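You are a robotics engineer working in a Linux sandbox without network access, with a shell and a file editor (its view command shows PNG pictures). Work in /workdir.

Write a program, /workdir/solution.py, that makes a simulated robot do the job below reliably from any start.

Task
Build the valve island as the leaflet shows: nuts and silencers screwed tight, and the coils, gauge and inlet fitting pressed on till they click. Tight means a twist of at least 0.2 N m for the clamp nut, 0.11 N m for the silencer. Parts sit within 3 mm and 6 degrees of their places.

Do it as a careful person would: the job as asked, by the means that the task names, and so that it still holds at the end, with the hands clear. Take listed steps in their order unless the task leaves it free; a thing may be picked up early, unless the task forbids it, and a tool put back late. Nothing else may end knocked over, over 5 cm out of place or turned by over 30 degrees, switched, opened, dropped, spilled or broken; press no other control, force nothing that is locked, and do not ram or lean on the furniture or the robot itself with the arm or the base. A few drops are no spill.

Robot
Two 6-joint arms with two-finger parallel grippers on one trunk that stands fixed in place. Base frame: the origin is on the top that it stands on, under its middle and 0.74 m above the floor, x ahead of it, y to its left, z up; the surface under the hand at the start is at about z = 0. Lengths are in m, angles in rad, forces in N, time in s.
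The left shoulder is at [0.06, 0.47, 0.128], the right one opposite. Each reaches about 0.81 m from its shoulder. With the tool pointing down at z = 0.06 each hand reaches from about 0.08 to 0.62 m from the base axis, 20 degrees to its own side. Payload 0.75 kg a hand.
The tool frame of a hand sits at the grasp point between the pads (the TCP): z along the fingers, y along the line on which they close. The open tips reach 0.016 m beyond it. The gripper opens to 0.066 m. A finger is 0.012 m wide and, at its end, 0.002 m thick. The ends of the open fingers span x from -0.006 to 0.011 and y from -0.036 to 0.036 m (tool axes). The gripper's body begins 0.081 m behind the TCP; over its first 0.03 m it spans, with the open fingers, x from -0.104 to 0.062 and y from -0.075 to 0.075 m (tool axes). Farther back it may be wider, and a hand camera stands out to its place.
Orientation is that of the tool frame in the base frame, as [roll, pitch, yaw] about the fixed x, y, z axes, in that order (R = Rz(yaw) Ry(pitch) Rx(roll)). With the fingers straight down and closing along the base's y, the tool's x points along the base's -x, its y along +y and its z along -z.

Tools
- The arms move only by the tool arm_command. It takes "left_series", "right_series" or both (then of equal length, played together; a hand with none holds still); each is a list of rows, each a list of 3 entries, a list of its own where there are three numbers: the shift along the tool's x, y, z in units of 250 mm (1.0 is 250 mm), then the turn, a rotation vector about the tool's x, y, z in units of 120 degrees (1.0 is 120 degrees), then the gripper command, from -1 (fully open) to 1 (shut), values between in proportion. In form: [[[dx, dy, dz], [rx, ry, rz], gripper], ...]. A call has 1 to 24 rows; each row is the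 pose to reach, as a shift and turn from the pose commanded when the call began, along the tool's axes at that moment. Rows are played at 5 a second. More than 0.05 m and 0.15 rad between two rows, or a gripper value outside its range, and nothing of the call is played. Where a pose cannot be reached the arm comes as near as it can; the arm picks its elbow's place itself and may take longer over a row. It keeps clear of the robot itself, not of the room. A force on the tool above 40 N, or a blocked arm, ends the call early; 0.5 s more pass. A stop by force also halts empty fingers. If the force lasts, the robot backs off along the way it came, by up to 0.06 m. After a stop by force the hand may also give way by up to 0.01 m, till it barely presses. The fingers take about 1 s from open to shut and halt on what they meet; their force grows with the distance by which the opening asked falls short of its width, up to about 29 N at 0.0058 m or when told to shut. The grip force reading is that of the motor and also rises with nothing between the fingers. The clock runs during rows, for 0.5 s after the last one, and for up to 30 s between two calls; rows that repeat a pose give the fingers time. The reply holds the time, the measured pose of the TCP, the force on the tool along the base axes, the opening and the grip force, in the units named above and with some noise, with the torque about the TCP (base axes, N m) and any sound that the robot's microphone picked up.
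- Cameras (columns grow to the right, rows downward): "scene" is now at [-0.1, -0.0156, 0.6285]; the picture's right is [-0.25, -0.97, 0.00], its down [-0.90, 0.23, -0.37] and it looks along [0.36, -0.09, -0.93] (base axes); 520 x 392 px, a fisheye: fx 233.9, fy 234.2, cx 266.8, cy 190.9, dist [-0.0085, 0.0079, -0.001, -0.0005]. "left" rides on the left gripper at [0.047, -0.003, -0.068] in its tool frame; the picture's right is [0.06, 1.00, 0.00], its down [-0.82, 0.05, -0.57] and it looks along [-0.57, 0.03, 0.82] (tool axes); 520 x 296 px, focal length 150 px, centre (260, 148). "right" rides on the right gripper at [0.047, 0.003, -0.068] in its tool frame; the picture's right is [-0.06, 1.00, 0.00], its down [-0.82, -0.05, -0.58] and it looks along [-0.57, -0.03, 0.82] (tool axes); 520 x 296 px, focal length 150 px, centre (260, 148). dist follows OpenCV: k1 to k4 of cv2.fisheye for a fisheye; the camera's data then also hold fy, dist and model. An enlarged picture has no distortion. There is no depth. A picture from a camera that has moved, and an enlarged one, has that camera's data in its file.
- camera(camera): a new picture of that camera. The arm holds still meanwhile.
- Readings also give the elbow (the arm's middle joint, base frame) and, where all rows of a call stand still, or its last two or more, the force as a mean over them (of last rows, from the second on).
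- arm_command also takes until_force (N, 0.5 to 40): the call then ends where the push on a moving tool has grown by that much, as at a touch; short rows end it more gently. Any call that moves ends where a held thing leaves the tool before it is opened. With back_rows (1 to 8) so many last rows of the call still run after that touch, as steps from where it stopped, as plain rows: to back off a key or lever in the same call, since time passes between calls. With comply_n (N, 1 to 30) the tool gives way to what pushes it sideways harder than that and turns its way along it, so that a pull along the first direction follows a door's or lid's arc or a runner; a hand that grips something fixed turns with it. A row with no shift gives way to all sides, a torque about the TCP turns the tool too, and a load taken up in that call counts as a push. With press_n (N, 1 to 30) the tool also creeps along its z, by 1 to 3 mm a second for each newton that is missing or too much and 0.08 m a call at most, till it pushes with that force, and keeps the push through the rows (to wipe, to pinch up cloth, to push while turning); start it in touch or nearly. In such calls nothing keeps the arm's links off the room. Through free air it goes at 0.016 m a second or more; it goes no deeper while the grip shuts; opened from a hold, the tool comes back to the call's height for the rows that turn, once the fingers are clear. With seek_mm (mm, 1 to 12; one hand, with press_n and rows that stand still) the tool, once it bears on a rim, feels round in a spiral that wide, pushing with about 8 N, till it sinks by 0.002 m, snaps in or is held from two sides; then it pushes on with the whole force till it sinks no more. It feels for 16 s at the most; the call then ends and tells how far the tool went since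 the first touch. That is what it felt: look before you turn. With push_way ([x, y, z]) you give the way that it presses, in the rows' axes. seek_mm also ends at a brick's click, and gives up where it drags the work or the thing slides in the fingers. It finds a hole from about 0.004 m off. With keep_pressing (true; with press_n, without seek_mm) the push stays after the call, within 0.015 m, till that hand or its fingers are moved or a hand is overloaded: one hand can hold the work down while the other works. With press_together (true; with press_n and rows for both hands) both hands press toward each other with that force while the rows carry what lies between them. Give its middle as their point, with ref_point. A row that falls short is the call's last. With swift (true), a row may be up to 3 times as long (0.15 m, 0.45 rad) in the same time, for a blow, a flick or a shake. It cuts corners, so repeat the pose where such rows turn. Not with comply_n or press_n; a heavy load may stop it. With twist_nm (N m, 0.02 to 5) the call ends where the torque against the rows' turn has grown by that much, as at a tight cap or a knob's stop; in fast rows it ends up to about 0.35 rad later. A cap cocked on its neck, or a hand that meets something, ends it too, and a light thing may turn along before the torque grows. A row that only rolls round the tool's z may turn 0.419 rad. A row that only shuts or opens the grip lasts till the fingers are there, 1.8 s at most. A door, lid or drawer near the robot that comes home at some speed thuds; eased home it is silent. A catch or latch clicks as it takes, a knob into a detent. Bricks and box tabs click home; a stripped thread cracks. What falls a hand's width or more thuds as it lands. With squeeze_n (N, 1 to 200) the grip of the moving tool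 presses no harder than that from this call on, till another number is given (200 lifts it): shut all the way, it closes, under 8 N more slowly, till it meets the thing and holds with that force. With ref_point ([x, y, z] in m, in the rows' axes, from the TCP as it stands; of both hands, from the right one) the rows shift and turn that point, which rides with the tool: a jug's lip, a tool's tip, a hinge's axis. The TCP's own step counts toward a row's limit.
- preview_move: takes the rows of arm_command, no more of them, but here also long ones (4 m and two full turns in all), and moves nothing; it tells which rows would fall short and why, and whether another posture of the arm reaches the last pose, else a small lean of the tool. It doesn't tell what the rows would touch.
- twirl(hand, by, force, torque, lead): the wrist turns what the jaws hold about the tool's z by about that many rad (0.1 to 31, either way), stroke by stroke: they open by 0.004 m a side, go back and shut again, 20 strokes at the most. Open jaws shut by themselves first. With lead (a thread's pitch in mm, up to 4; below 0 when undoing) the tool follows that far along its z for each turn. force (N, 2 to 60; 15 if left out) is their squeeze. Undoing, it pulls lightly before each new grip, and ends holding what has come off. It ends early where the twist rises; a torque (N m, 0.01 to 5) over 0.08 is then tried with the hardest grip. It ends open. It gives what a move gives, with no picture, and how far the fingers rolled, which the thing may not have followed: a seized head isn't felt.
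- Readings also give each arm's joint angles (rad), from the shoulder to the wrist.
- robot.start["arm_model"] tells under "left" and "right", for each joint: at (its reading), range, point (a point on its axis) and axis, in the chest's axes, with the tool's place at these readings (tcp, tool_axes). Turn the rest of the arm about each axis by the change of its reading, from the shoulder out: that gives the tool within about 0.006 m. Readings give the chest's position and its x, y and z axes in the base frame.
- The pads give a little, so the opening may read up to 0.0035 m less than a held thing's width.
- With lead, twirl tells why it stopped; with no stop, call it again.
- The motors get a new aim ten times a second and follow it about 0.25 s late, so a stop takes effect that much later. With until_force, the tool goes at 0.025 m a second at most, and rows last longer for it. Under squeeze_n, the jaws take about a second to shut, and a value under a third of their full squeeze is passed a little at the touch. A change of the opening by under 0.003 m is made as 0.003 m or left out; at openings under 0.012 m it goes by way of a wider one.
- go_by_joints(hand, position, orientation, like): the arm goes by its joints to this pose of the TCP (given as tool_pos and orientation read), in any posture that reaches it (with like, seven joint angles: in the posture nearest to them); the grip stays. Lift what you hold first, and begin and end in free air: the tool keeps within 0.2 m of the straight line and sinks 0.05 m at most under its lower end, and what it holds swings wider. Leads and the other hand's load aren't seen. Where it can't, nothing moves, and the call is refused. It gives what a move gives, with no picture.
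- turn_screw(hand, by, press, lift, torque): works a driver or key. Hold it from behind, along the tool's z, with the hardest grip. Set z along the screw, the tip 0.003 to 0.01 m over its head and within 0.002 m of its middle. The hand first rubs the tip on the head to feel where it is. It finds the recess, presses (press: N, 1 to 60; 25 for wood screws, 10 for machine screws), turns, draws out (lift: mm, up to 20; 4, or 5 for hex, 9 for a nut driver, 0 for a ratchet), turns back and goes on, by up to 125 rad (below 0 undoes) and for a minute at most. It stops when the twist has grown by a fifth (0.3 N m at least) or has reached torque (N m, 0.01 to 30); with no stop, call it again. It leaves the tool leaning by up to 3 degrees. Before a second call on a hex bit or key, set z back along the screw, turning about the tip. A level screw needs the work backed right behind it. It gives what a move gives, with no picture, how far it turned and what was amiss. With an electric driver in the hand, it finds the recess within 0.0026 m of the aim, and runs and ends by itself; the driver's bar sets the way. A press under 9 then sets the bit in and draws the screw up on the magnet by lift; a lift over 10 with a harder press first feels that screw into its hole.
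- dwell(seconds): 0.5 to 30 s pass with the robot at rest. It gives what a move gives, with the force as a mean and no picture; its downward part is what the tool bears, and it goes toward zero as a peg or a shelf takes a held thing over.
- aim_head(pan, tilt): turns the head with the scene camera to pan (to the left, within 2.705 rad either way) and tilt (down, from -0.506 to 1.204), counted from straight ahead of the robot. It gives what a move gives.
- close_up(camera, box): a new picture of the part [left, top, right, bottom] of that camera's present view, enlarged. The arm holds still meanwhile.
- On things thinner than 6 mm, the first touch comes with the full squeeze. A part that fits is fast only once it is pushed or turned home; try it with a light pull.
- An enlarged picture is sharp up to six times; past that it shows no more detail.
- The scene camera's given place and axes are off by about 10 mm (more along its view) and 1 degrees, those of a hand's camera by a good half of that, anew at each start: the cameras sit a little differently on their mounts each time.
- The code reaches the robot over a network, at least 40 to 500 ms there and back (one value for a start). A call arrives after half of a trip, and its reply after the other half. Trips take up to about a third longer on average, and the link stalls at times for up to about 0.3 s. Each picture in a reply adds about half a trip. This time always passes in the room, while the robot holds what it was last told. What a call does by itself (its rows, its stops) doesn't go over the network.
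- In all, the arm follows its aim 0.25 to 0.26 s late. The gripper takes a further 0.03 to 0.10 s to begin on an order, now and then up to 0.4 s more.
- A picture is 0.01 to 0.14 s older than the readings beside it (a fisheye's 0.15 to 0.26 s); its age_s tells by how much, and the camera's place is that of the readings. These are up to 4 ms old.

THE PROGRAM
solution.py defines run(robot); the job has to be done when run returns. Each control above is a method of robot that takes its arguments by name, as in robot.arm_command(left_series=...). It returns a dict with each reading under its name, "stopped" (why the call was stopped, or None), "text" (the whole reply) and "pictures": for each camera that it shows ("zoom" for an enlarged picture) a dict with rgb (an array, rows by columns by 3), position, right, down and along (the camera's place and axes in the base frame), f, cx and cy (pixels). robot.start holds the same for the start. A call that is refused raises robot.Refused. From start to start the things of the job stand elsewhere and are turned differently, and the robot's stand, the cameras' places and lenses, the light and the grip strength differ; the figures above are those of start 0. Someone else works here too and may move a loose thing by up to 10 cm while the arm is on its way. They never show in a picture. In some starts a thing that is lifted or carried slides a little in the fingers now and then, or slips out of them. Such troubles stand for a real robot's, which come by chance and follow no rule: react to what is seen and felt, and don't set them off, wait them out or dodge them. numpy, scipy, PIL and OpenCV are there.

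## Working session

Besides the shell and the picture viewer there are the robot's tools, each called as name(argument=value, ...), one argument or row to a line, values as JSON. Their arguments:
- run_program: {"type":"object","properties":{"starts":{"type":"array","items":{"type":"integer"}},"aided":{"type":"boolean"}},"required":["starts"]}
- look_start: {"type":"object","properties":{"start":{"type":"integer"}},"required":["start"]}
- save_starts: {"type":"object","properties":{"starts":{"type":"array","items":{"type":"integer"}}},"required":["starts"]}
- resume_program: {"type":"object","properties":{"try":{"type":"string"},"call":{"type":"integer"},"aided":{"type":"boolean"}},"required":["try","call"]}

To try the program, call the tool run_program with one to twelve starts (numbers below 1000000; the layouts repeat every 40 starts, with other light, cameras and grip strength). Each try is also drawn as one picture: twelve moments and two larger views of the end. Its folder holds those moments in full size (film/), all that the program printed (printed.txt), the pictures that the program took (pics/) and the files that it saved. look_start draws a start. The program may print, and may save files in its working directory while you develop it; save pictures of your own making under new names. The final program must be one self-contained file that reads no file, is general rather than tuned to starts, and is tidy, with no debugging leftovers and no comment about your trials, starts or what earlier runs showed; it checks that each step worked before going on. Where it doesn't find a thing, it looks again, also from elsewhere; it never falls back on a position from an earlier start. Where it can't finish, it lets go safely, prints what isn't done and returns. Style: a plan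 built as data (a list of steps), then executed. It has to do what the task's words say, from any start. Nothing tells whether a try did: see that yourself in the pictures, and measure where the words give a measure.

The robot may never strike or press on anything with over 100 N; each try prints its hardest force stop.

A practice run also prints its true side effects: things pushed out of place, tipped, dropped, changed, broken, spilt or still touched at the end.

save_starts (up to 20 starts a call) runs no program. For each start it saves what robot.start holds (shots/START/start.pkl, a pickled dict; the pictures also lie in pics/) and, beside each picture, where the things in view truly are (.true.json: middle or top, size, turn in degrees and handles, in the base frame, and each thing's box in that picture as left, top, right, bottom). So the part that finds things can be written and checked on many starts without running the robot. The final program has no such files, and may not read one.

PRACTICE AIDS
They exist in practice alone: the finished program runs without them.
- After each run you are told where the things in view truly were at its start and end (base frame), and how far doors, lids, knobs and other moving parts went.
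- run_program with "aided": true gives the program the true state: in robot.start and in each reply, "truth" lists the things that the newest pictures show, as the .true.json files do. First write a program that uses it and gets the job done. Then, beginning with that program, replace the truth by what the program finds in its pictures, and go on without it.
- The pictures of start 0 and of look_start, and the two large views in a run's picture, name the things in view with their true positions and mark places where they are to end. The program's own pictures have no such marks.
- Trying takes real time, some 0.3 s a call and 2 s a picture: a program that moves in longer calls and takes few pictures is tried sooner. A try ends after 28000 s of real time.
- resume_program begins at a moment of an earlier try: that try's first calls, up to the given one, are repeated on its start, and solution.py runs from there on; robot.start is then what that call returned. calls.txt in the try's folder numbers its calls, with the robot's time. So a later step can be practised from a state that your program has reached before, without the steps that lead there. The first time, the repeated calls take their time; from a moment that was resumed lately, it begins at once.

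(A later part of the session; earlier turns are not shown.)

```bash
cd /workdir; cat runs/013_start1/log.txt; ls runs/013_start1 runs/013_start1/dbg; wc -l src/*.py
```

```text
[38 0s] hop silencer right cost 13.25 legs 2 slant 60.0 checked 24 [ 405.09 -434.79   10.03  -75.79   61.03  -59.58] -> [ 274.28 -191.91   24.37    0.      0.     29.01]
[41 97s] part silencer 0.71 [-1.37 -6.29  0.8 ] low 0.64
[41 97s] hop silencer right cost 14.84 legs 2 slant 60.0 checked 37 [ 404.32 -443.31   11.29  -94.07   37.54  -76.41] -> [ 274.28 -191.91   24.37    0.      0.    -15.99]
[43 103s] at grasp [ 0.65  0.16 -1.68 -0.13  0.01 -0.1 ]
[44 104s] at grasp [ 0.56  0.21 -1.69  0.13  0.01 -0.15]
[45 106s] gripped 16.5 18.0 32.8
[49 114s] held 0.7 [ 1.06 -0.05  3.17] [2.   0.02 1.5 ]
[49 114s] island 0.8 657.82 [ 0.2  -0.34 -0.56] [ 0.3  -0.73 -1.04]
[49 114s] off [ 0.25  1.11 22.75 -0.72  0.08  0.  ]
[50 117s] settled 0 [ 0.53  0.07 13.34 -0.13  0.01  0.12]
[51 117s] held 0.7 [ 0.32  0.12 -0.41] [-0.18 -0.12 -0.1 ]
[51 117s] island 0.85 520.13 [ 0.23 -1.77 -0.26] [ 0.5  -0.59 -1.04]
[51 117s] off [ 0.67 -0.44 12.7  -0.19 -0.25 -0.  ]
[54 122s] settled 3 [-0.34  0.13 11.92  0.22 -0.02  0.07]
[55 124s] lowered to 4.0 [ 0.59  1.81  7.58  0.69  0.11 -0.06] [-1.4, -2.2, 10.0]
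[57 141s]    > arm_command {'press_n': 8, 'push_way': [0.872886134353181, 0.026694499135304972, 0.4871931856767659], 'seek_mm': 4} None the right tool went since the first touch: [-0.0018, 0.0031, -0.0004]
[57 141s] pressed 8 [-2.1   4.43  6.94  0.7   0.79 -1.49] [-3.4, -4.6, 11.9]
[62 144s] part silencer 0.73 [ 0.65 -2.22  1.02] low 31.8
[62 144s] island 0.8 1096.3 [ 0.38 -1.61  0.32] [ 0.06 -0.89 -0.87]
[62 144s] result [-0.07  0.02  7.21  0.58 -0.84  2.99]
[62 144s] saved real 85 cpu 4
[62 144s] hop silencer right cost 0.08 legs 1 slant 0.0 checked 2 [ 274.3  -191.84   31.58   -0.67   -0.78  -28.  ] -> [ 274.28 -191.91   24.37    0.      0.    -30.99]
[64 150s] part silencer 0.64 [-1.18 -1.62 -0.5 ] low 31.03
[64 150s] hop silencer right cost 0.04 legs 1 slant 0.0 checked 2 [ 272.66 -193.37   31.57   -0.74    0.36  -27.65] -> [ 274.28 -191.91   24.37    0.      0.    -30.99]
[67 156s] at grasp [ 0.2  -0.58  3.09 -0.27  0.39  0.21]
[68 158s] gripped 16.5 18.0 32.7
[69 220s]    > twirl {'hand': 'right', 'by': 6.3, 'force': 20, 'torque': 0.18, 'lead': 1.0} None fingers rolled: 5.952 | strokes: 4
[69 220s] [   0.22   -1.32    0.46   -2.74   -3.28 -169.29] 0.07
[71 283s]    > twirl {'hand': 'right', 'by': 6.3, 'force': 20, 'torque': 0.18, 'lead': 1.0} None fingers rolled: 1.361 | strokes: 2
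[71 283s] [  -1.06   -1.34   -8.31   -4.68   -2.91 -165.34] 0.07
[73 351s]    > twirl {'hand': 'right', 'by': 6.3, 'force': 20, 'torque': 0.18, 'lead': 1.0} None fingers rolled: 6.056 | strokes: 5
[73 351s] [  -2.53    0.88   -4.42   -5.52   -3.42 -172.65] 0.07
[77 355s] part silencer 0.58 [-1.05 -1.66 -2.04] low 17.26
[77 355s] island 0.8 321.64 [-0.84 -0.11 -1.18] [-0.24 -0.17 -0.11]
[77 355s] result [ 2.46 -0.48 -5.83 -1.46 -0.83 20.64]
runs/013_start1:
calls.pkl
calls.txt
dbg
film
film.png
log.txt
pics
printed.txt
solution.py
st

runs/013_start1/dbg:
0041_000_silencer.jpg
0049_001_held.jpg
0049_002_island.jpg
0051_003_held.jpg
0051_004_island.jpg
0056_005_in1.jpg
0058_006_in2.jpg
0060_007_rel.jpg
0062_008_silencer.jpg
0062_009_island.jpg
0064_010_silencer.jpg
0070_011_tw.jpg
0072_012_tw.jpg
0074_013_tw.jpg
0077_014_silencer.jpg
0077_015_island.jpg
  127 src/10_geometry.py
  220 src/20_shapes.py
  197 src/30_parts.py
  360 src/40_vision.py
  217 src/50_bench.py
  269 src/60_arm.py
  205 src/70_planning.py
  254 src/80_worker.py
   45 src/95_dev.py
 1894 total
```

```bash
cd /workdir; cat src/10_geometry.py src/20_shapes.py src/30_parts.py
```

```text
"""Builds the valve island with two arms, guided by the head camera and the hand cameras."""
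import copy
import itertools
from dataclasses import dataclass, field

import cv2
import numpy as np
from scipy.optimize import least_squares
from scipy.spatial import ConvexHull, cKDTree
from scipy.spatial.transform import Rotation

MM = 1e-3
DEG = np.pi / 180
EX, EY, EZ = np.eye(3)


# ---------------------------------------------------------------- rigid motions

def rot(vector):
    return cv2.Rodrigues(np.asarray(vector, float))[0]


def rotvec(R):
    return Rotation.from_matrix(R[:3, :3]).as_rotvec()


def pose(R=None, p=(0, 0, 0)):
    T = np.eye(4)
    T[:3, 3] = p
    if R is not None:
        T[:3, :3] = R
    return T


def shift(x=0.0, y=0.0, z=0.0):
    return pose(None, (x, y, z))


def spin(angle, axis=EZ):
    return pose(rot(axis * angle))


def inv(T):
    return pose(T[:3, :3].T, -T[:3, :3].T @ T[:3, 3])


def apply(T, points):
    return np.asarray(points) @ T[:3, :3].T + T[:3, 3]


def twist(x):
    return pose(rot(x[3:]), x[:3])


def untwist(T):
    return np.r_[T[:3, 3], rotvec(T)]


def unit(v):
    return v / (np.linalg.norm(v, axis=-1, keepdims=True) + 1e-12)


def norm(v):
    return float(np.linalg.norm(v))


def wrap(angle, period=2 * np.pi):
    return (angle + period / 2) % period - period / 2


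def gap(A, B):
    """Distance and angle between two poses."""
    return norm(A[:3, 3] - B[:3, 3]), norm(rotvec(A[:3, :3].T @ B[:3, :3]))


def swing(a, b):
    """The smallest rotation that takes direction a to direction b."""
    axis = np.cross(a, b)
    return rot(unit(axis) * np.arctan2(norm(axis), np.dot(a, b)))


def pointing_down(yaw, lean=0.0):
    """Tool axes with the fingers down, leaning forward along the yaw by the given angle."""
    return rot(EZ * yaw) @ rot(-EY * lean) @ np.diag([-1.0, 1.0, -1.0])


# ---------------------------------------------------------------- arm kinematics

UPPER, ELBOW_SET, FORE, HAND = 0.30594, 0.1974, 0.3, 0.1997
JOINT_LOW = np.array([-3.054, -1.815, 0.035, -3.054, -1.833, -3.054])
JOINT_HIGH = np.array([3.054, 1.222, 3.107, 3.054, 2.199, 3.054])
TOOL_AXES = np.array([[0.0, 0, 1], [0, 1, 0], [-1, 0, 0]])


def forward(shoulder, q, full=False):
    """Tool pose for joint angles; with full also the Jacobian, the elbow and the wrist."""
    R1 = rot(EZ * q[0])
    R3 = R1 @ rot(EY * (q[1] + q[2] - np.pi / 2))
    R4 = R3 @ rot(EX * q[3])
    R5 = R4 @ rot(EY * q[4])
    elbow = shoulder + R1 @ [UPPER * np.sin(q[1] + ELBOW_SET), 0, UPPER * np.cos(q[1] + ELBOW_SET)]
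    wrist = elbow + FORE * R3[:, 0]
    T = pose(R5 @ rot(EX * q[5]) @ TOOL_AXES, wrist + HAND * R5[:, 0])
    if not full:
        return T
    axes = np.array([EZ, R1[:, 1], R1[:, 1], R3[:, 0], R4[:, 1], R5[:, 0]])
    levers = T[:3, 3] - np.array([shoulder, shoulder, elbow, wrist, wrist, wrist])
    return T, np.vstack([np.cross(axes, levers).T, axes.T]), elbow, wrist


def inverse(shoulder, T):
    """Elbow-up joint angles for one tool pose or a stack of them; NaN where out of reach."""
    T = np.asarray(T)
    w = T[..., :3, 3] - HAND * T[..., :3, 2] - shoulder
    q1, r, h = np.arctan2(w[..., 1], w[..., 0]), np.hypot(w[..., 0], w[..., 1]), w[..., 2]
    d = np.hypot(r, h)
    with np.errstate(invalid="ignore"):
        lean = np.arctan2(r, h) - np.arccos((UPPER ** 2 + d ** 2 - FORE ** 2) / (2 * UPPER * d))
    pitch = np.arctan2(UPPER * np.cos(lean) - h, r - UPPER * np.sin(lean))
    c1, s1, c, s = np.cos(q1), np.sin(q1), np.cos(pitch), np.sin(pitch)
    R3t = np.stack([np.stack([c1 * c, s1 * c, -s], -1), np.stack([-s1, c1, 0 * c1], -1),
                    np.stack([c1 * s, s1 * s, c], -1)], -2)
    W = R3t @ T[..., :3, :3] @ TOOL_AXES.T
    q2 = lean - ELBOW_SET
    return np.stack([q1, q2, pitch + np.pi / 2 - q2, np.arctan2(W[..., 1, 0], -W[..., 2, 0]),
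                     np.arccos(np.clip(W[..., 0, 0], -1, 1)), np.arctan2(W[..., 0, 1], W[..., 0, 2])], -1)


# ---------------------------------------------------------------- shapes

BLUE, RED, BRASS, SINTER, GREEN, BLACK, STEEL = range(7)
FACES = 14


def circle(n, start=0.0):
    a = start + np.arange(n) * 2 * np.pi / n
    return np.c_[np.cos(a), np.sin(a), np.zeros(n)]


def table_of(*columns):
    """Rows made of the first array and further vectors or numbers, repeated as needed."""
    n = len(columns[0])
    return np.hstack([np.broadcast_to(c, (n, np.shape(c)[-1] if np.ndim(c) else 1)) for c in columns])


class Shape:
    """A body of convex pieces, described in millimetres and kept in metres.

    edge:  point, direction, the two face normals, weight, paint
    rod:   point on the axis of a round piece, axis, radius, taper, weight, paint
    skin:  point, normal, area, paint
    solid: the half-spaces of each piece
    """

    def __init__(self, step=2.0, rolls=False):
        self.step, self.rolls = step, rolls     # one that rolls may lie at any turn about its z
        self.edge, self.rod, self.skin = np.zeros((0, 14)), np.zeros((0, 10)), np.zeros((0, 8))
        self.solid = np.zeros((0, FACES, 4))

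    def spread(self, length, least=1):
        n = max(least, int(length / self.step + 0.44))
        return (np.arange(n)[:, None] + 0.5) / n

    def add_edge(self, points, direction, a, b, length, paint):
        rows = table_of(points * MM, direction, a, b, length / len(points), paint)
        self.edge = np.vstack([self.edge, rows])

    def add_skin(self, points, normal, area, paint):
        if len(points):
            self.skin = np.vstack([self.skin, table_of(points * MM, normal, area / len(points), paint)])

    def add_solid(self, normals, offsets):
        planes = np.c_[normals, np.asarray(offsets) * MM]
        self.solid = np.concatenate([self.solid, planes[None, np.arange(FACES) % len(planes)]])

    def line(self, a, b, na, nb, paint):
        a, b = np.asarray(a, float), np.asarray(b, float)
        self.add_edge(a + (b - a) * self.spread(norm(b - a), 2), unit(b - a), na, nb, norm(b - a), paint)
        return self

    def lids(self, corners, normals, offsets, z0, z1, paint):
        low, size = corners.min(0), np.ptp(corners, axis=0)
        x, y = np.meshgrid(low[0] + size[0] * self.spread(size[0], 2), low[1] + size[1] * self.spread(size[1], 2))
        grid = np.c_[x.ravel(), y.ravel(), np.zeros(x.size)]
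        inside = (grid @ normals.T <= offsets).all(1)
        for z, up in ((z0, -EZ), (z1, EZ)):
            self.add_skin(grid[inside] + EZ * z, up, size[0] * size[1] * inside.mean(), paint)

    def prism(self, corners, z0, z1, paint):
        sides = np.roll(corners, -1, 0) - corners
        normals = unit(np.cross(sides, EZ))
        offsets = (normals * corners).sum(1)
        for i, (a, side, n) in enumerate(zip(corners, sides, normals)):
            self.line(a + EZ * z1, a + side + EZ * z1, n, EZ, paint)
            self.line(a + EZ * z0, a + side + EZ * z0, n, -EZ, paint)
            self.line(a + EZ * z0, a + EZ * z1, n, normals[i - 1], paint)
            wall = (a + side * self.spread(norm(side)))[:, None] + EZ * (z0 + (z1 - z0) * self.spread(z1 - z0))
            self.add_skin(wall.reshape(-1, 3), n, norm(side) * (z1 - z0), paint)
        self.lids(corners, normals, offsets, z0, z1, paint)
        self.add_solid(np.vstack([normals, EZ, -EZ]), np.r_[offsets, z1, -z0])
        return self

    def box(self, size, z0, z1, paint, at=(0, 0)):
        corners = np.array([[-1, -1], [1, -1], [1, 1], [-1, 1]]) * size / 2 + at
        return self.prism(np.c_[corners, np.zeros(4)], z0, z1, paint)

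    def polygon(self, sides, radius, z0, z1, paint):
        return self.prism(circle(sides) * radius, z0, z1, paint)

    def ring(self, centre, radius, up, paint, rim=False):
        out = circle(len(self.spread(2 * np.pi * radius, 8)))
        self.add_edge(centre + out * radius, np.cross(EZ, out), up, out if rim else up, 2 * np.pi * radius, paint)

    def round(self, radius, z0, z1, paint, at=(0, 0), tip=None, rims=(True, True)):
        """A cylinder or, with the radius of its tip, a cone."""
        tip = radius if tip is None else tip
        centre, t = np.array([*at, 0.0]), self.spread(z1 - z0)
        for shown, z, r, up in zip(rims, (z0, z1), (radius, tip), (-EZ, EZ)):
            if shown:
                self.ring(centre + EZ * z, r, up, paint, rim=True)
        spine, radii = centre + EZ * (z0 + (z1 - z0) * t), radius + (tip - radius) * t
        rows = table_of(spine * MM, EZ, radii * MM, (tip - radius) / (z1 - z0), (z1 - z0) / len(t), paint)
        self.rod = np.vstack([self.rod, rows])
        out = circle(len(self.spread(2 * np.pi * radius, 6)))
        wall = (spine[:, None] + radii[:, None] * out).reshape(-1, 3)
        self.add_skin(wall, np.tile(out, (len(t), 1)), np.pi * (radius + tip) * (z1 - z0), paint)
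        out = circle(12)
        offsets = out @ centre + 0.96 * min(radius, tip)
        self.lids(centre + out * min(radius, tip), out, offsets, z0, z1, paint)
        self.add_solid(np.vstack([out, EZ, -EZ]), np.r_[offsets, z1, -z0])
        return self

    def disc(self, radius, z, paint, at=(0, 0), up=EZ):
        """A round mark or hole in a flat face."""
        centre = np.array([*at, z], float)
        self.ring(centre, radius, up, paint)
        self.skin[(np.linalg.norm(self.skin[:, :3] / MM - centre, axis=1) < radius) & (self.skin[:, 3:6] @ up > 0.9), 7] = paint
        return self

    def hull(self, corners):
        """A piece that only hides and collides."""
        planes = np.unique(ConvexHull(corners).equations.round(5), axis=0)
        self.add_solid(planes[:, :3], -planes[:, 3])
        return self

    @staticmethod
    def union(members):
        """One shape made of (shape, pose) pairs."""
        whole = Shape()
        for name, vectors in (("edge", 4), ("rod", 2), ("skin", 2)):
            blocks = [getattr(whole, name)]
            for shape, T in members:
                rows = getattr(shape, name).copy()
                for k in range(0, 3 * vectors, 3):
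                    rows[:, k:k + 3] = rows[:, k:k + 3] @ T[:3, :3].T
                rows[:, :3] += T[:3, 3]
                blocks.append(rows)
            setattr(whole, name, np.vstack(blocks))
        whole.solid = np.concatenate([whole.solid] + [moved_solids(shape.solid, T) for shape, T in members])
        return whole

    @property
    def cloud(self):
        return np.vstack([self.edge[:, :3], self.skin[:, :3]])

    def outline(self, eye):
        """Edges that face the eye: point, direction, outward direction (zero inside the outline), weight, paint."""
        e = self.edge
        sight = unit(eye - e[:, :3])
        a, b = (sight * e[:, 6:9]).sum(1), (sight * e[:, 9:12]).sum(1)
        fold = 1 - (e[:, 6:9] * e[:, 9:12]).sum(1)
        border = np.minimum(a, b) < 0.06
        weight = e[:, 12] * np.where(border | (fold < 1e-3), 1, 0.6 * fold)
        rows = np.c_[e[:, :6], (e[:, 6:9] + e[:, 9:12]) * (border & (fold > 1e-3))[:, None], weight, e[:, 13]]
        blocks = [rows[(np.maximum(a, b) > 0.06) & (weight > 0)]]
        r = self.rod
        height = ((eye - r[:, :3]) * r[:, 3:6]).sum(1, keepdims=True)
        across = eye - r[:, :3] - height * r[:, 3:6]
        cos = (r[:, 6:7] + r[:, 7:8] * height) / (np.linalg.norm(across, axis=1, keepdims=True) + 1e-9)
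        across = unit(across)
        for side in (-1, 1):
            out = cos * across + side * np.sqrt(np.clip(1 - cos ** 2, 0, 1)) * np.cross(r[:, 3:6], across)
            rows = np.c_[r[:, :3] + out * r[:, 6:7], unit(r[:, 3:6] + out * r[:, 7:8]), out, r[:, 8:]]
            blocks.append(rows[np.abs(cos[:, 0]) < 0.7])
        return np.vstack(blocks)

    def surface(self, eye):
        """Skin that faces the eye: point, apparent area, paint."""
        facing = (unit(eye - self.skin[:, :3]) * self.skin[:, 3:6]).sum(1)
        return np.c_[self.skin[:, :3], self.skin[:, 6] * facing, self.skin[:, 7]][facing > 0.15]


def moved_solids(solids, T):
    normals = solids[..., :3] @ T[:3, :3].T
    return np.concatenate([normals, (solids[..., 3] + normals @ T[:3, 3])[..., None]], -1)


def hidden(solids, eye, points, grow=-0.15 * MM):
    """Which points have one of the solids between them and the eye."""
    if not len(solids) or not len(points):
        return np.zeros(len(points), bool)
    normals = solids[..., :3].transpose(1, 0, 2).astype(np.float32)
    room = (solids[..., 3].T + grow - normals @ eye).astype(np.float32)[..., None]
    rate = normals @ (points - eye).T.astype(np.float32)
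    t = room / np.where(rate == 0, 1e-12, rate)
    return (np.where(rate < 0, t, 0).max(0).clip(0) < np.where(rate >= 0, t, 1).min(0).clip(None, 1)).any(0)


def distance_to(solids, points):
    """How far each point is outside the nearest solid (at least); negative inside."""
    return (solids[..., :3] @ points.T - solids[..., 3:]).max(1).min(0, initial=1.0)


def mirrored(corners):
    return [np.array(corners, float) * (1, side, 1) for side in (-1, 1)]


def cuboid(xs, ys, zs):
    return np.array(list(itertools.product(xs, ys, zs)), float)


FINGER = np.array([(-1.5, 0, 15.6), (9, 0, 15.6), (-1.5, 2.3, 15.6), (9, 2.3, 15.6), (-25, 6, -50), (31, 6, -50),
                   (-14, 29, -50), (22, 29, -50), (-25, 6, -80), (31, 6, -80), (-14, 29, -80), (22, 29, -80)])
PALM = [cuboid((-25, 28), (-76, 76), (-104, -78)), cuboid((-35, 35), (-35, 35), (-230, -100)),
        cuboid((25, 64), (-12, 12), (-95, -70)), cuboid((-104, -30), (-24, 24), (-145, -100))]
FINGER_SHAPES = [Shape().hull(corners) for corners in mirrored(FINGER)]
PALM_SOLIDS = np.concatenate([Shape().hull(corners).solid for corners in PALM])


def finger_solids(opening):
    return np.concatenate([moved_solids(f.solid, shift(y=side * opening / 2)) for f, side in zip(FINGER_SHAPES, (-1, 1))])


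def hand_corners(opening):
    return np.vstack(mirrored(FINGER + EY * opening / 2 / MM) + PALM) * MM


def finger_edges(opening):
    """The three edges of each fingertip that its own camera sees well."""
    shape, n = Shape(1.5), unit(EX - EZ)
    for side in (-1, 1):
        y, flip = opening / 2 / MM, np.array([1, side, 1])
        for a, b in (((8.6, y, 15.3), (-1, y, 15.3)), ((-1, y, 15.3), (-21.2, y + 5.6, -40)),
                     ((8.6, y + 2.1, 15.3), (15.8, y + 17.2, -20))):
            shape.line(a * flip, b * flip, n, n, BLACK)
    return shape


# ---------------------------------------------------------------- the things of the job
# The manifold's frame: x to the right as seen from its label, y to the rear, origin on its top face.

STATIONS = (-60, -20, 20, 60)
STUDS = ((-92, -14), (92, -14))
REAR_PORTS = ((-137.2, 17.6), (137.2, 17.6))
FRONT_PORTS = ((-137.5, -19.1), (137.5, -19.1))
HOLDER_HOLES = ((-75, 4.9), (-25, 4.9), (25, 4.15), (75, 4.15))
MANIFOLD_TOP, RACK_TOP, HOLDER_TOP = 32, 14, 18


def manifold_shape():
    s = Shape(4).box((310.7, 69.3), -26, 0, STEEL).box((348, 70), -MANIFOLD_TOP, -26, BLACK)
    s.edge[s.edge[:, 2] < -MM, 12] = 0      # its lower edges lie in shadow
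    for rear, front, stud in zip(REAR_PORTS, FRONT_PORTS, STUDS):
        s.disc(5.2, 0, STEEL, rear).disc(4, 0, STEEL, front).round(2.7, 0, 60, STEEL, stud)
    for x in STATIONS:
        for y in (-10, 0, 10):
            s.disc(2.35, 0, BLACK, (x, y))
        for y in (-21, 21):
            s.round(2.9, 0, 14.6, STEEL, (x, y), rims=(True, False)).round(2.9, 14.6, 16.2, STEEL, (x, y), 1.7, (False, True))
    return s


def holder_shape():
    s = Shape(4).box((196, 36.4), -HOLDER_TOP, 0, BLACK)
    for x, radius in HOLDER_HOLES:
        s.disc(radius, 0, BLACK, (x, 0))
    return with_tabs(s, 29, -HOLDER_TOP)


def rack_shape():
    return with_tabs(Shape(4).box((178, 42), -RACK_TOP, 0, BLACK), 32, -RACK_TOP)


def with_tabs(shape, y, z):
    for side in (-1, 1):
        shape.box((22, 22), z, z + 3, STEEL, (0, side * y)).round(5, z + 3, z + 7, STEEL, (0, side * y))
    return shape


def valve_shape(paint):
    return (Shape(2.5).box((24, 58), 0, 32, paint).round(4.5, 32, 53.5, BRASS, (0, 15), rims=(True, False))
            .round(4.5, 53.5, 55, BRASS, (0, 15), tip=3, rims=(False, True)))


def plate_shape(size, height, paint, holes, step):
    s = Shape(step).box(size, 0, height, paint)
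    for at, radius in holes:
        s.disc(radius, height, BLACK, at).disc(radius, 0, BLACK, at, -EZ)
    return s


def seal_shape():
    holes = [((0, y), 2.65) for y in (-10, 0, 10)] + [((0, y), 3.3) for y in (-21, 21)]
    return plate_shape((24, 56), 6, GREEN, holes, 2.2)


def bar_shape():
    return plate_shape((208, 18), 10, STEEL, [((x, 0), 3.6) for x, _ in STUDS], 3)


def coil_shape():
    return Shape().box((23, 23), 0, 26, BLACK).disc(7.7, 26, STEEL).disc(4.8, 26, BLACK).disc(4.8, 0, BLACK, up=-EZ)


def nut_shape():
    return (Shape().round(8, 0, 5, BRASS, rims=(True, False)).polygon(12, 13, 5, 15, BRASS)
            .disc(3.25, 15, BLACK).disc(3.25, 0, BLACK, up=-EZ))


def gauge_shape():
    return (Shape(rolls=True).round(3.9, 0, 12, STEEL, rims=(True, False)).round(6, 12, 20.5, BRASS, rims=(True, False))
            .round(16, 20.5, 35.2, BLACK).round(14.4, 35.2, 36, STEEL, rims=(False, True)).disc(1.55, 36.7, BLACK))


def fitting_shape():
    return (Shape(1.5, rolls=True).round(3, 0, 1.3, STEEL, tip=3.9, rims=(True, False))
            .round(3.9, 1.3, 11, STEEL, rims=(False, False)).polygon(6, 8.5, 11, 19.5, STEEL)
            .round(7, 19.5, 29.6, STEEL, rims=(False, False)).round(7, 29.6, 33.1, BLUE).disc(3.9, 33.1, BLACK))


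def silencer_shape():
    return (Shape(1.8, rolls=True).round(3.7, 0, 2.8, BRASS, tip=4.4, rims=(True, False))
            .round(4.6, 2.8, 8, BRASS, rims=(False, False)).polygon(6, 11, 8, 16, BRASS)
            .round(9, 16, 44, SINTER, rims=(False, False)).round(9, 44, 47, SINTER, tip=6.7, rims=(False, True)))


def pinches(points, axes, width, depths, cost=0.0):
    """Ways to hold a part: a point of it between the pads, the closing axis, the width, the point's z in the tool."""
    return [(np.array(point) * MM, axis, width * MM, depth * MM, cost + 0.1 * i + 0.25 * k)
            for i, point in enumerate(points) for axis in axes for k, depth in enumerate(depths)]


@dataclass(eq=False)
class Kind:
    """A sort of part. Its frame has z up as it is installed, and the origin under its middle."""
    name: str
    shape: Shape
    paint: int          # the colour by which it is first noticed
    rests: list         # directions of its own that may point down when it lies still; the usual one first
    holds: list
    turns: int = 1      # it looks the same after this share of a turn about z
    flips: bool = False  # it is the same upside down

    def __post_init__(self):
        self.cloud = self.shape.cloud
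        self.corners = self.cloud[ConvexHull(self.cloud).vertices]
        self.centre = EZ * self.cloud[:, 2].max() / 2
        self.radius = np.linalg.norm(self.corners - self.centre, axis=1).max()
        self.area = self.shape.skin[self.shape.skin[:, 7] == self.paint, 6].sum() / 6
        flips = [np.eye(4)] + [pose(rot(EX * np.pi), 2 * self.centre)] * self.flips
        self.symmetries = [spin(2 * np.pi * k / self.turns) @ F for F in flips for k in range(self.turns)]

    def resting(self, down, yaw, spot):
        """Its pose when it rests with that direction down and its middle over the spot."""
        down = unit(np.asarray(down, float))
        R = rot(EZ * yaw) @ (rot(EX * np.pi) if down[2] > 0.999 else swing(down, -EZ))
        height = ((self.corners - self.centre) @ down).max()
        return pose(R, np.asarray(spot) + EZ * height - R @ self.centre)

    def lowest(self, T):
        """The height of what it rests on; the corners of a hexagon on a round body do not count."""
        return apply(T, self.corners)[:, 2].min() + 1.2 * MM * (self.turns == 6 and abs(T[2, 2]) < 0.5)

    def nearest(self, T, to):
        """Of the poses that look like T, the one turned least from another."""
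        return max((T @ S for S in self.symmetries), key=lambda U: np.trace(U[:3, :3].T @ to[:3, :3]))


ALL_ROUND = circle(12)[:6]
VALVE_RESTS = [-EZ, EX, -EX, EY, -EY, (0, -0.49, 0.87)]
VALVE_HOLDS = (pinches([(0, y, 22) for y in (0, 7, -7, 14)], [EX], 24, (4, 11))
               + pinches([(0, 0, 22)], [EY], 58, (4, 11), 1.5) + pinches([(0, -12, 16)], [EZ], 32, (7, 11), 1.0))
KINDS = {k.name: k for k in (
    Kind("blue valve", valve_shape(BLUE), BLUE, VALVE_RESTS, VALVE_HOLDS),
    Kind("red valve", valve_shape(RED), RED, VALVE_RESTS, VALVE_HOLDS),
    Kind("silver valve", valve_shape(STEEL), STEEL, VALVE_RESTS, VALVE_HOLDS),
    Kind("seal plate", seal_shape(), GREEN, [-EZ, EX],
         pinches([(0, y, 3) for y in (0, 8, -8, 15, -15)], [EX], 24, (13.2,)) + pinches([(0, 0, 3)], [EY], 56, (13.2,), 1.5)
         + pinches([(0, 0, 3)], [EZ], 6, (7,), 1.0), 2, True),
    Kind("clamp bar", bar_shape(), STEEL, [-EZ, EY],
         pinches([(x, 0, 5) for x in (0, 12, -12, 38, -38)], [EY], 18, (11.8, 13.5)) + pinches([(0, 0, 5)], [EZ], 10, (9,), 1.0), 2, True),
    Kind("clamp nut", nut_shape(), BRASS, [-EZ, EZ, circle(12, np.pi / 12)[0]],
         pinches([(0, 0, 10)], circle(12, np.pi / 12)[:6], 25.1, (8.5, 12)), 12),
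    Kind("coil", coil_shape(), BLACK, [-EZ, EZ, EX], pinches([(0, 0, 17), (0, 0, 10)], [EX, EY], 23, (5, 10)), 4),
    Kind("silencer", silencer_shape(), SINTER, [EY, EZ],
         pinches([(0, 0, 33), (0, 0, 24)], ALL_ROUND, 18, (4, 8, 11)) + pinches([(0, 0, 12)], ALL_ROUND, 20, (9,), 2), 6),
    Kind("gauge", gauge_shape(), BLACK, [-EZ, EZ, EY, (0, 0.85, -0.52)], pinches([(0, 0, 28)], ALL_ROUND, 32, (6, 10)), 24),
    Kind("inlet fitting", fitting_shape(), BLUE, [EY, -EZ, EZ], pinches([(0, 0, 26)], ALL_ROUND, 14, (7, 10, 12)), 6),
)}
MANIFOLD, HOLDER, RACK = manifold_shape(), holder_shape(), rack_shape()


@dataclass(eq=False)
class Part:
    """One real part and where it is believed to be."""
    kind: Kind
    T: np.ndarray
    score: float = 1.0

    @property
    def middle(self):
        return apply(self.T, self.kind.centre)



@dataclass(frozen=True)
class Step:
    """A part to install: its seat on the manifold (mm), the way it slides to it, and how it is made fast."""
    part: str
    seat: tuple
    slide: float
    finish: str = "lay"     # "lay", "press" or "screw"
    torque: float = 0.0     # the least twist that counts as tight
    in_port: bool = False   # it can stand in its port while the hand takes a new hold

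    @property
    def kind(self):
        return KINDS[self.part]

    @property
    def T(self):
        return shift(*np.multiply(self.seat, MM))


PLAN = (
    [Step("silencer", (*port, -8), 8, "screw", 0.11, in_port=True) for port in REAR_PORTS]
    + [Step("seal plate", (x, 0, 0), 16.3) for x in STATIONS]
    + [Step(f"{colour} valve", (x, 0, 6), 10.3) for colour, x in zip(("blue", "red", "blue", "silver"), STATIONS)]
    + [Step("clamp bar", (0, -14, 38), 22)]
    + [Step("clamp nut", (*stud, 48), 12, "screw", 0.2) for stud in STUDS]
    + [Step("coil", (x, 15, 38), 23, "press") for x in STATIONS]
    + [Step("gauge", (*FRONT_PORTS[0], -12), 12, "press", in_port=True),
       Step("inlet fitting", (*FRONT_PORTS[1], -11), 11, "press", in_port=True)]
)
```

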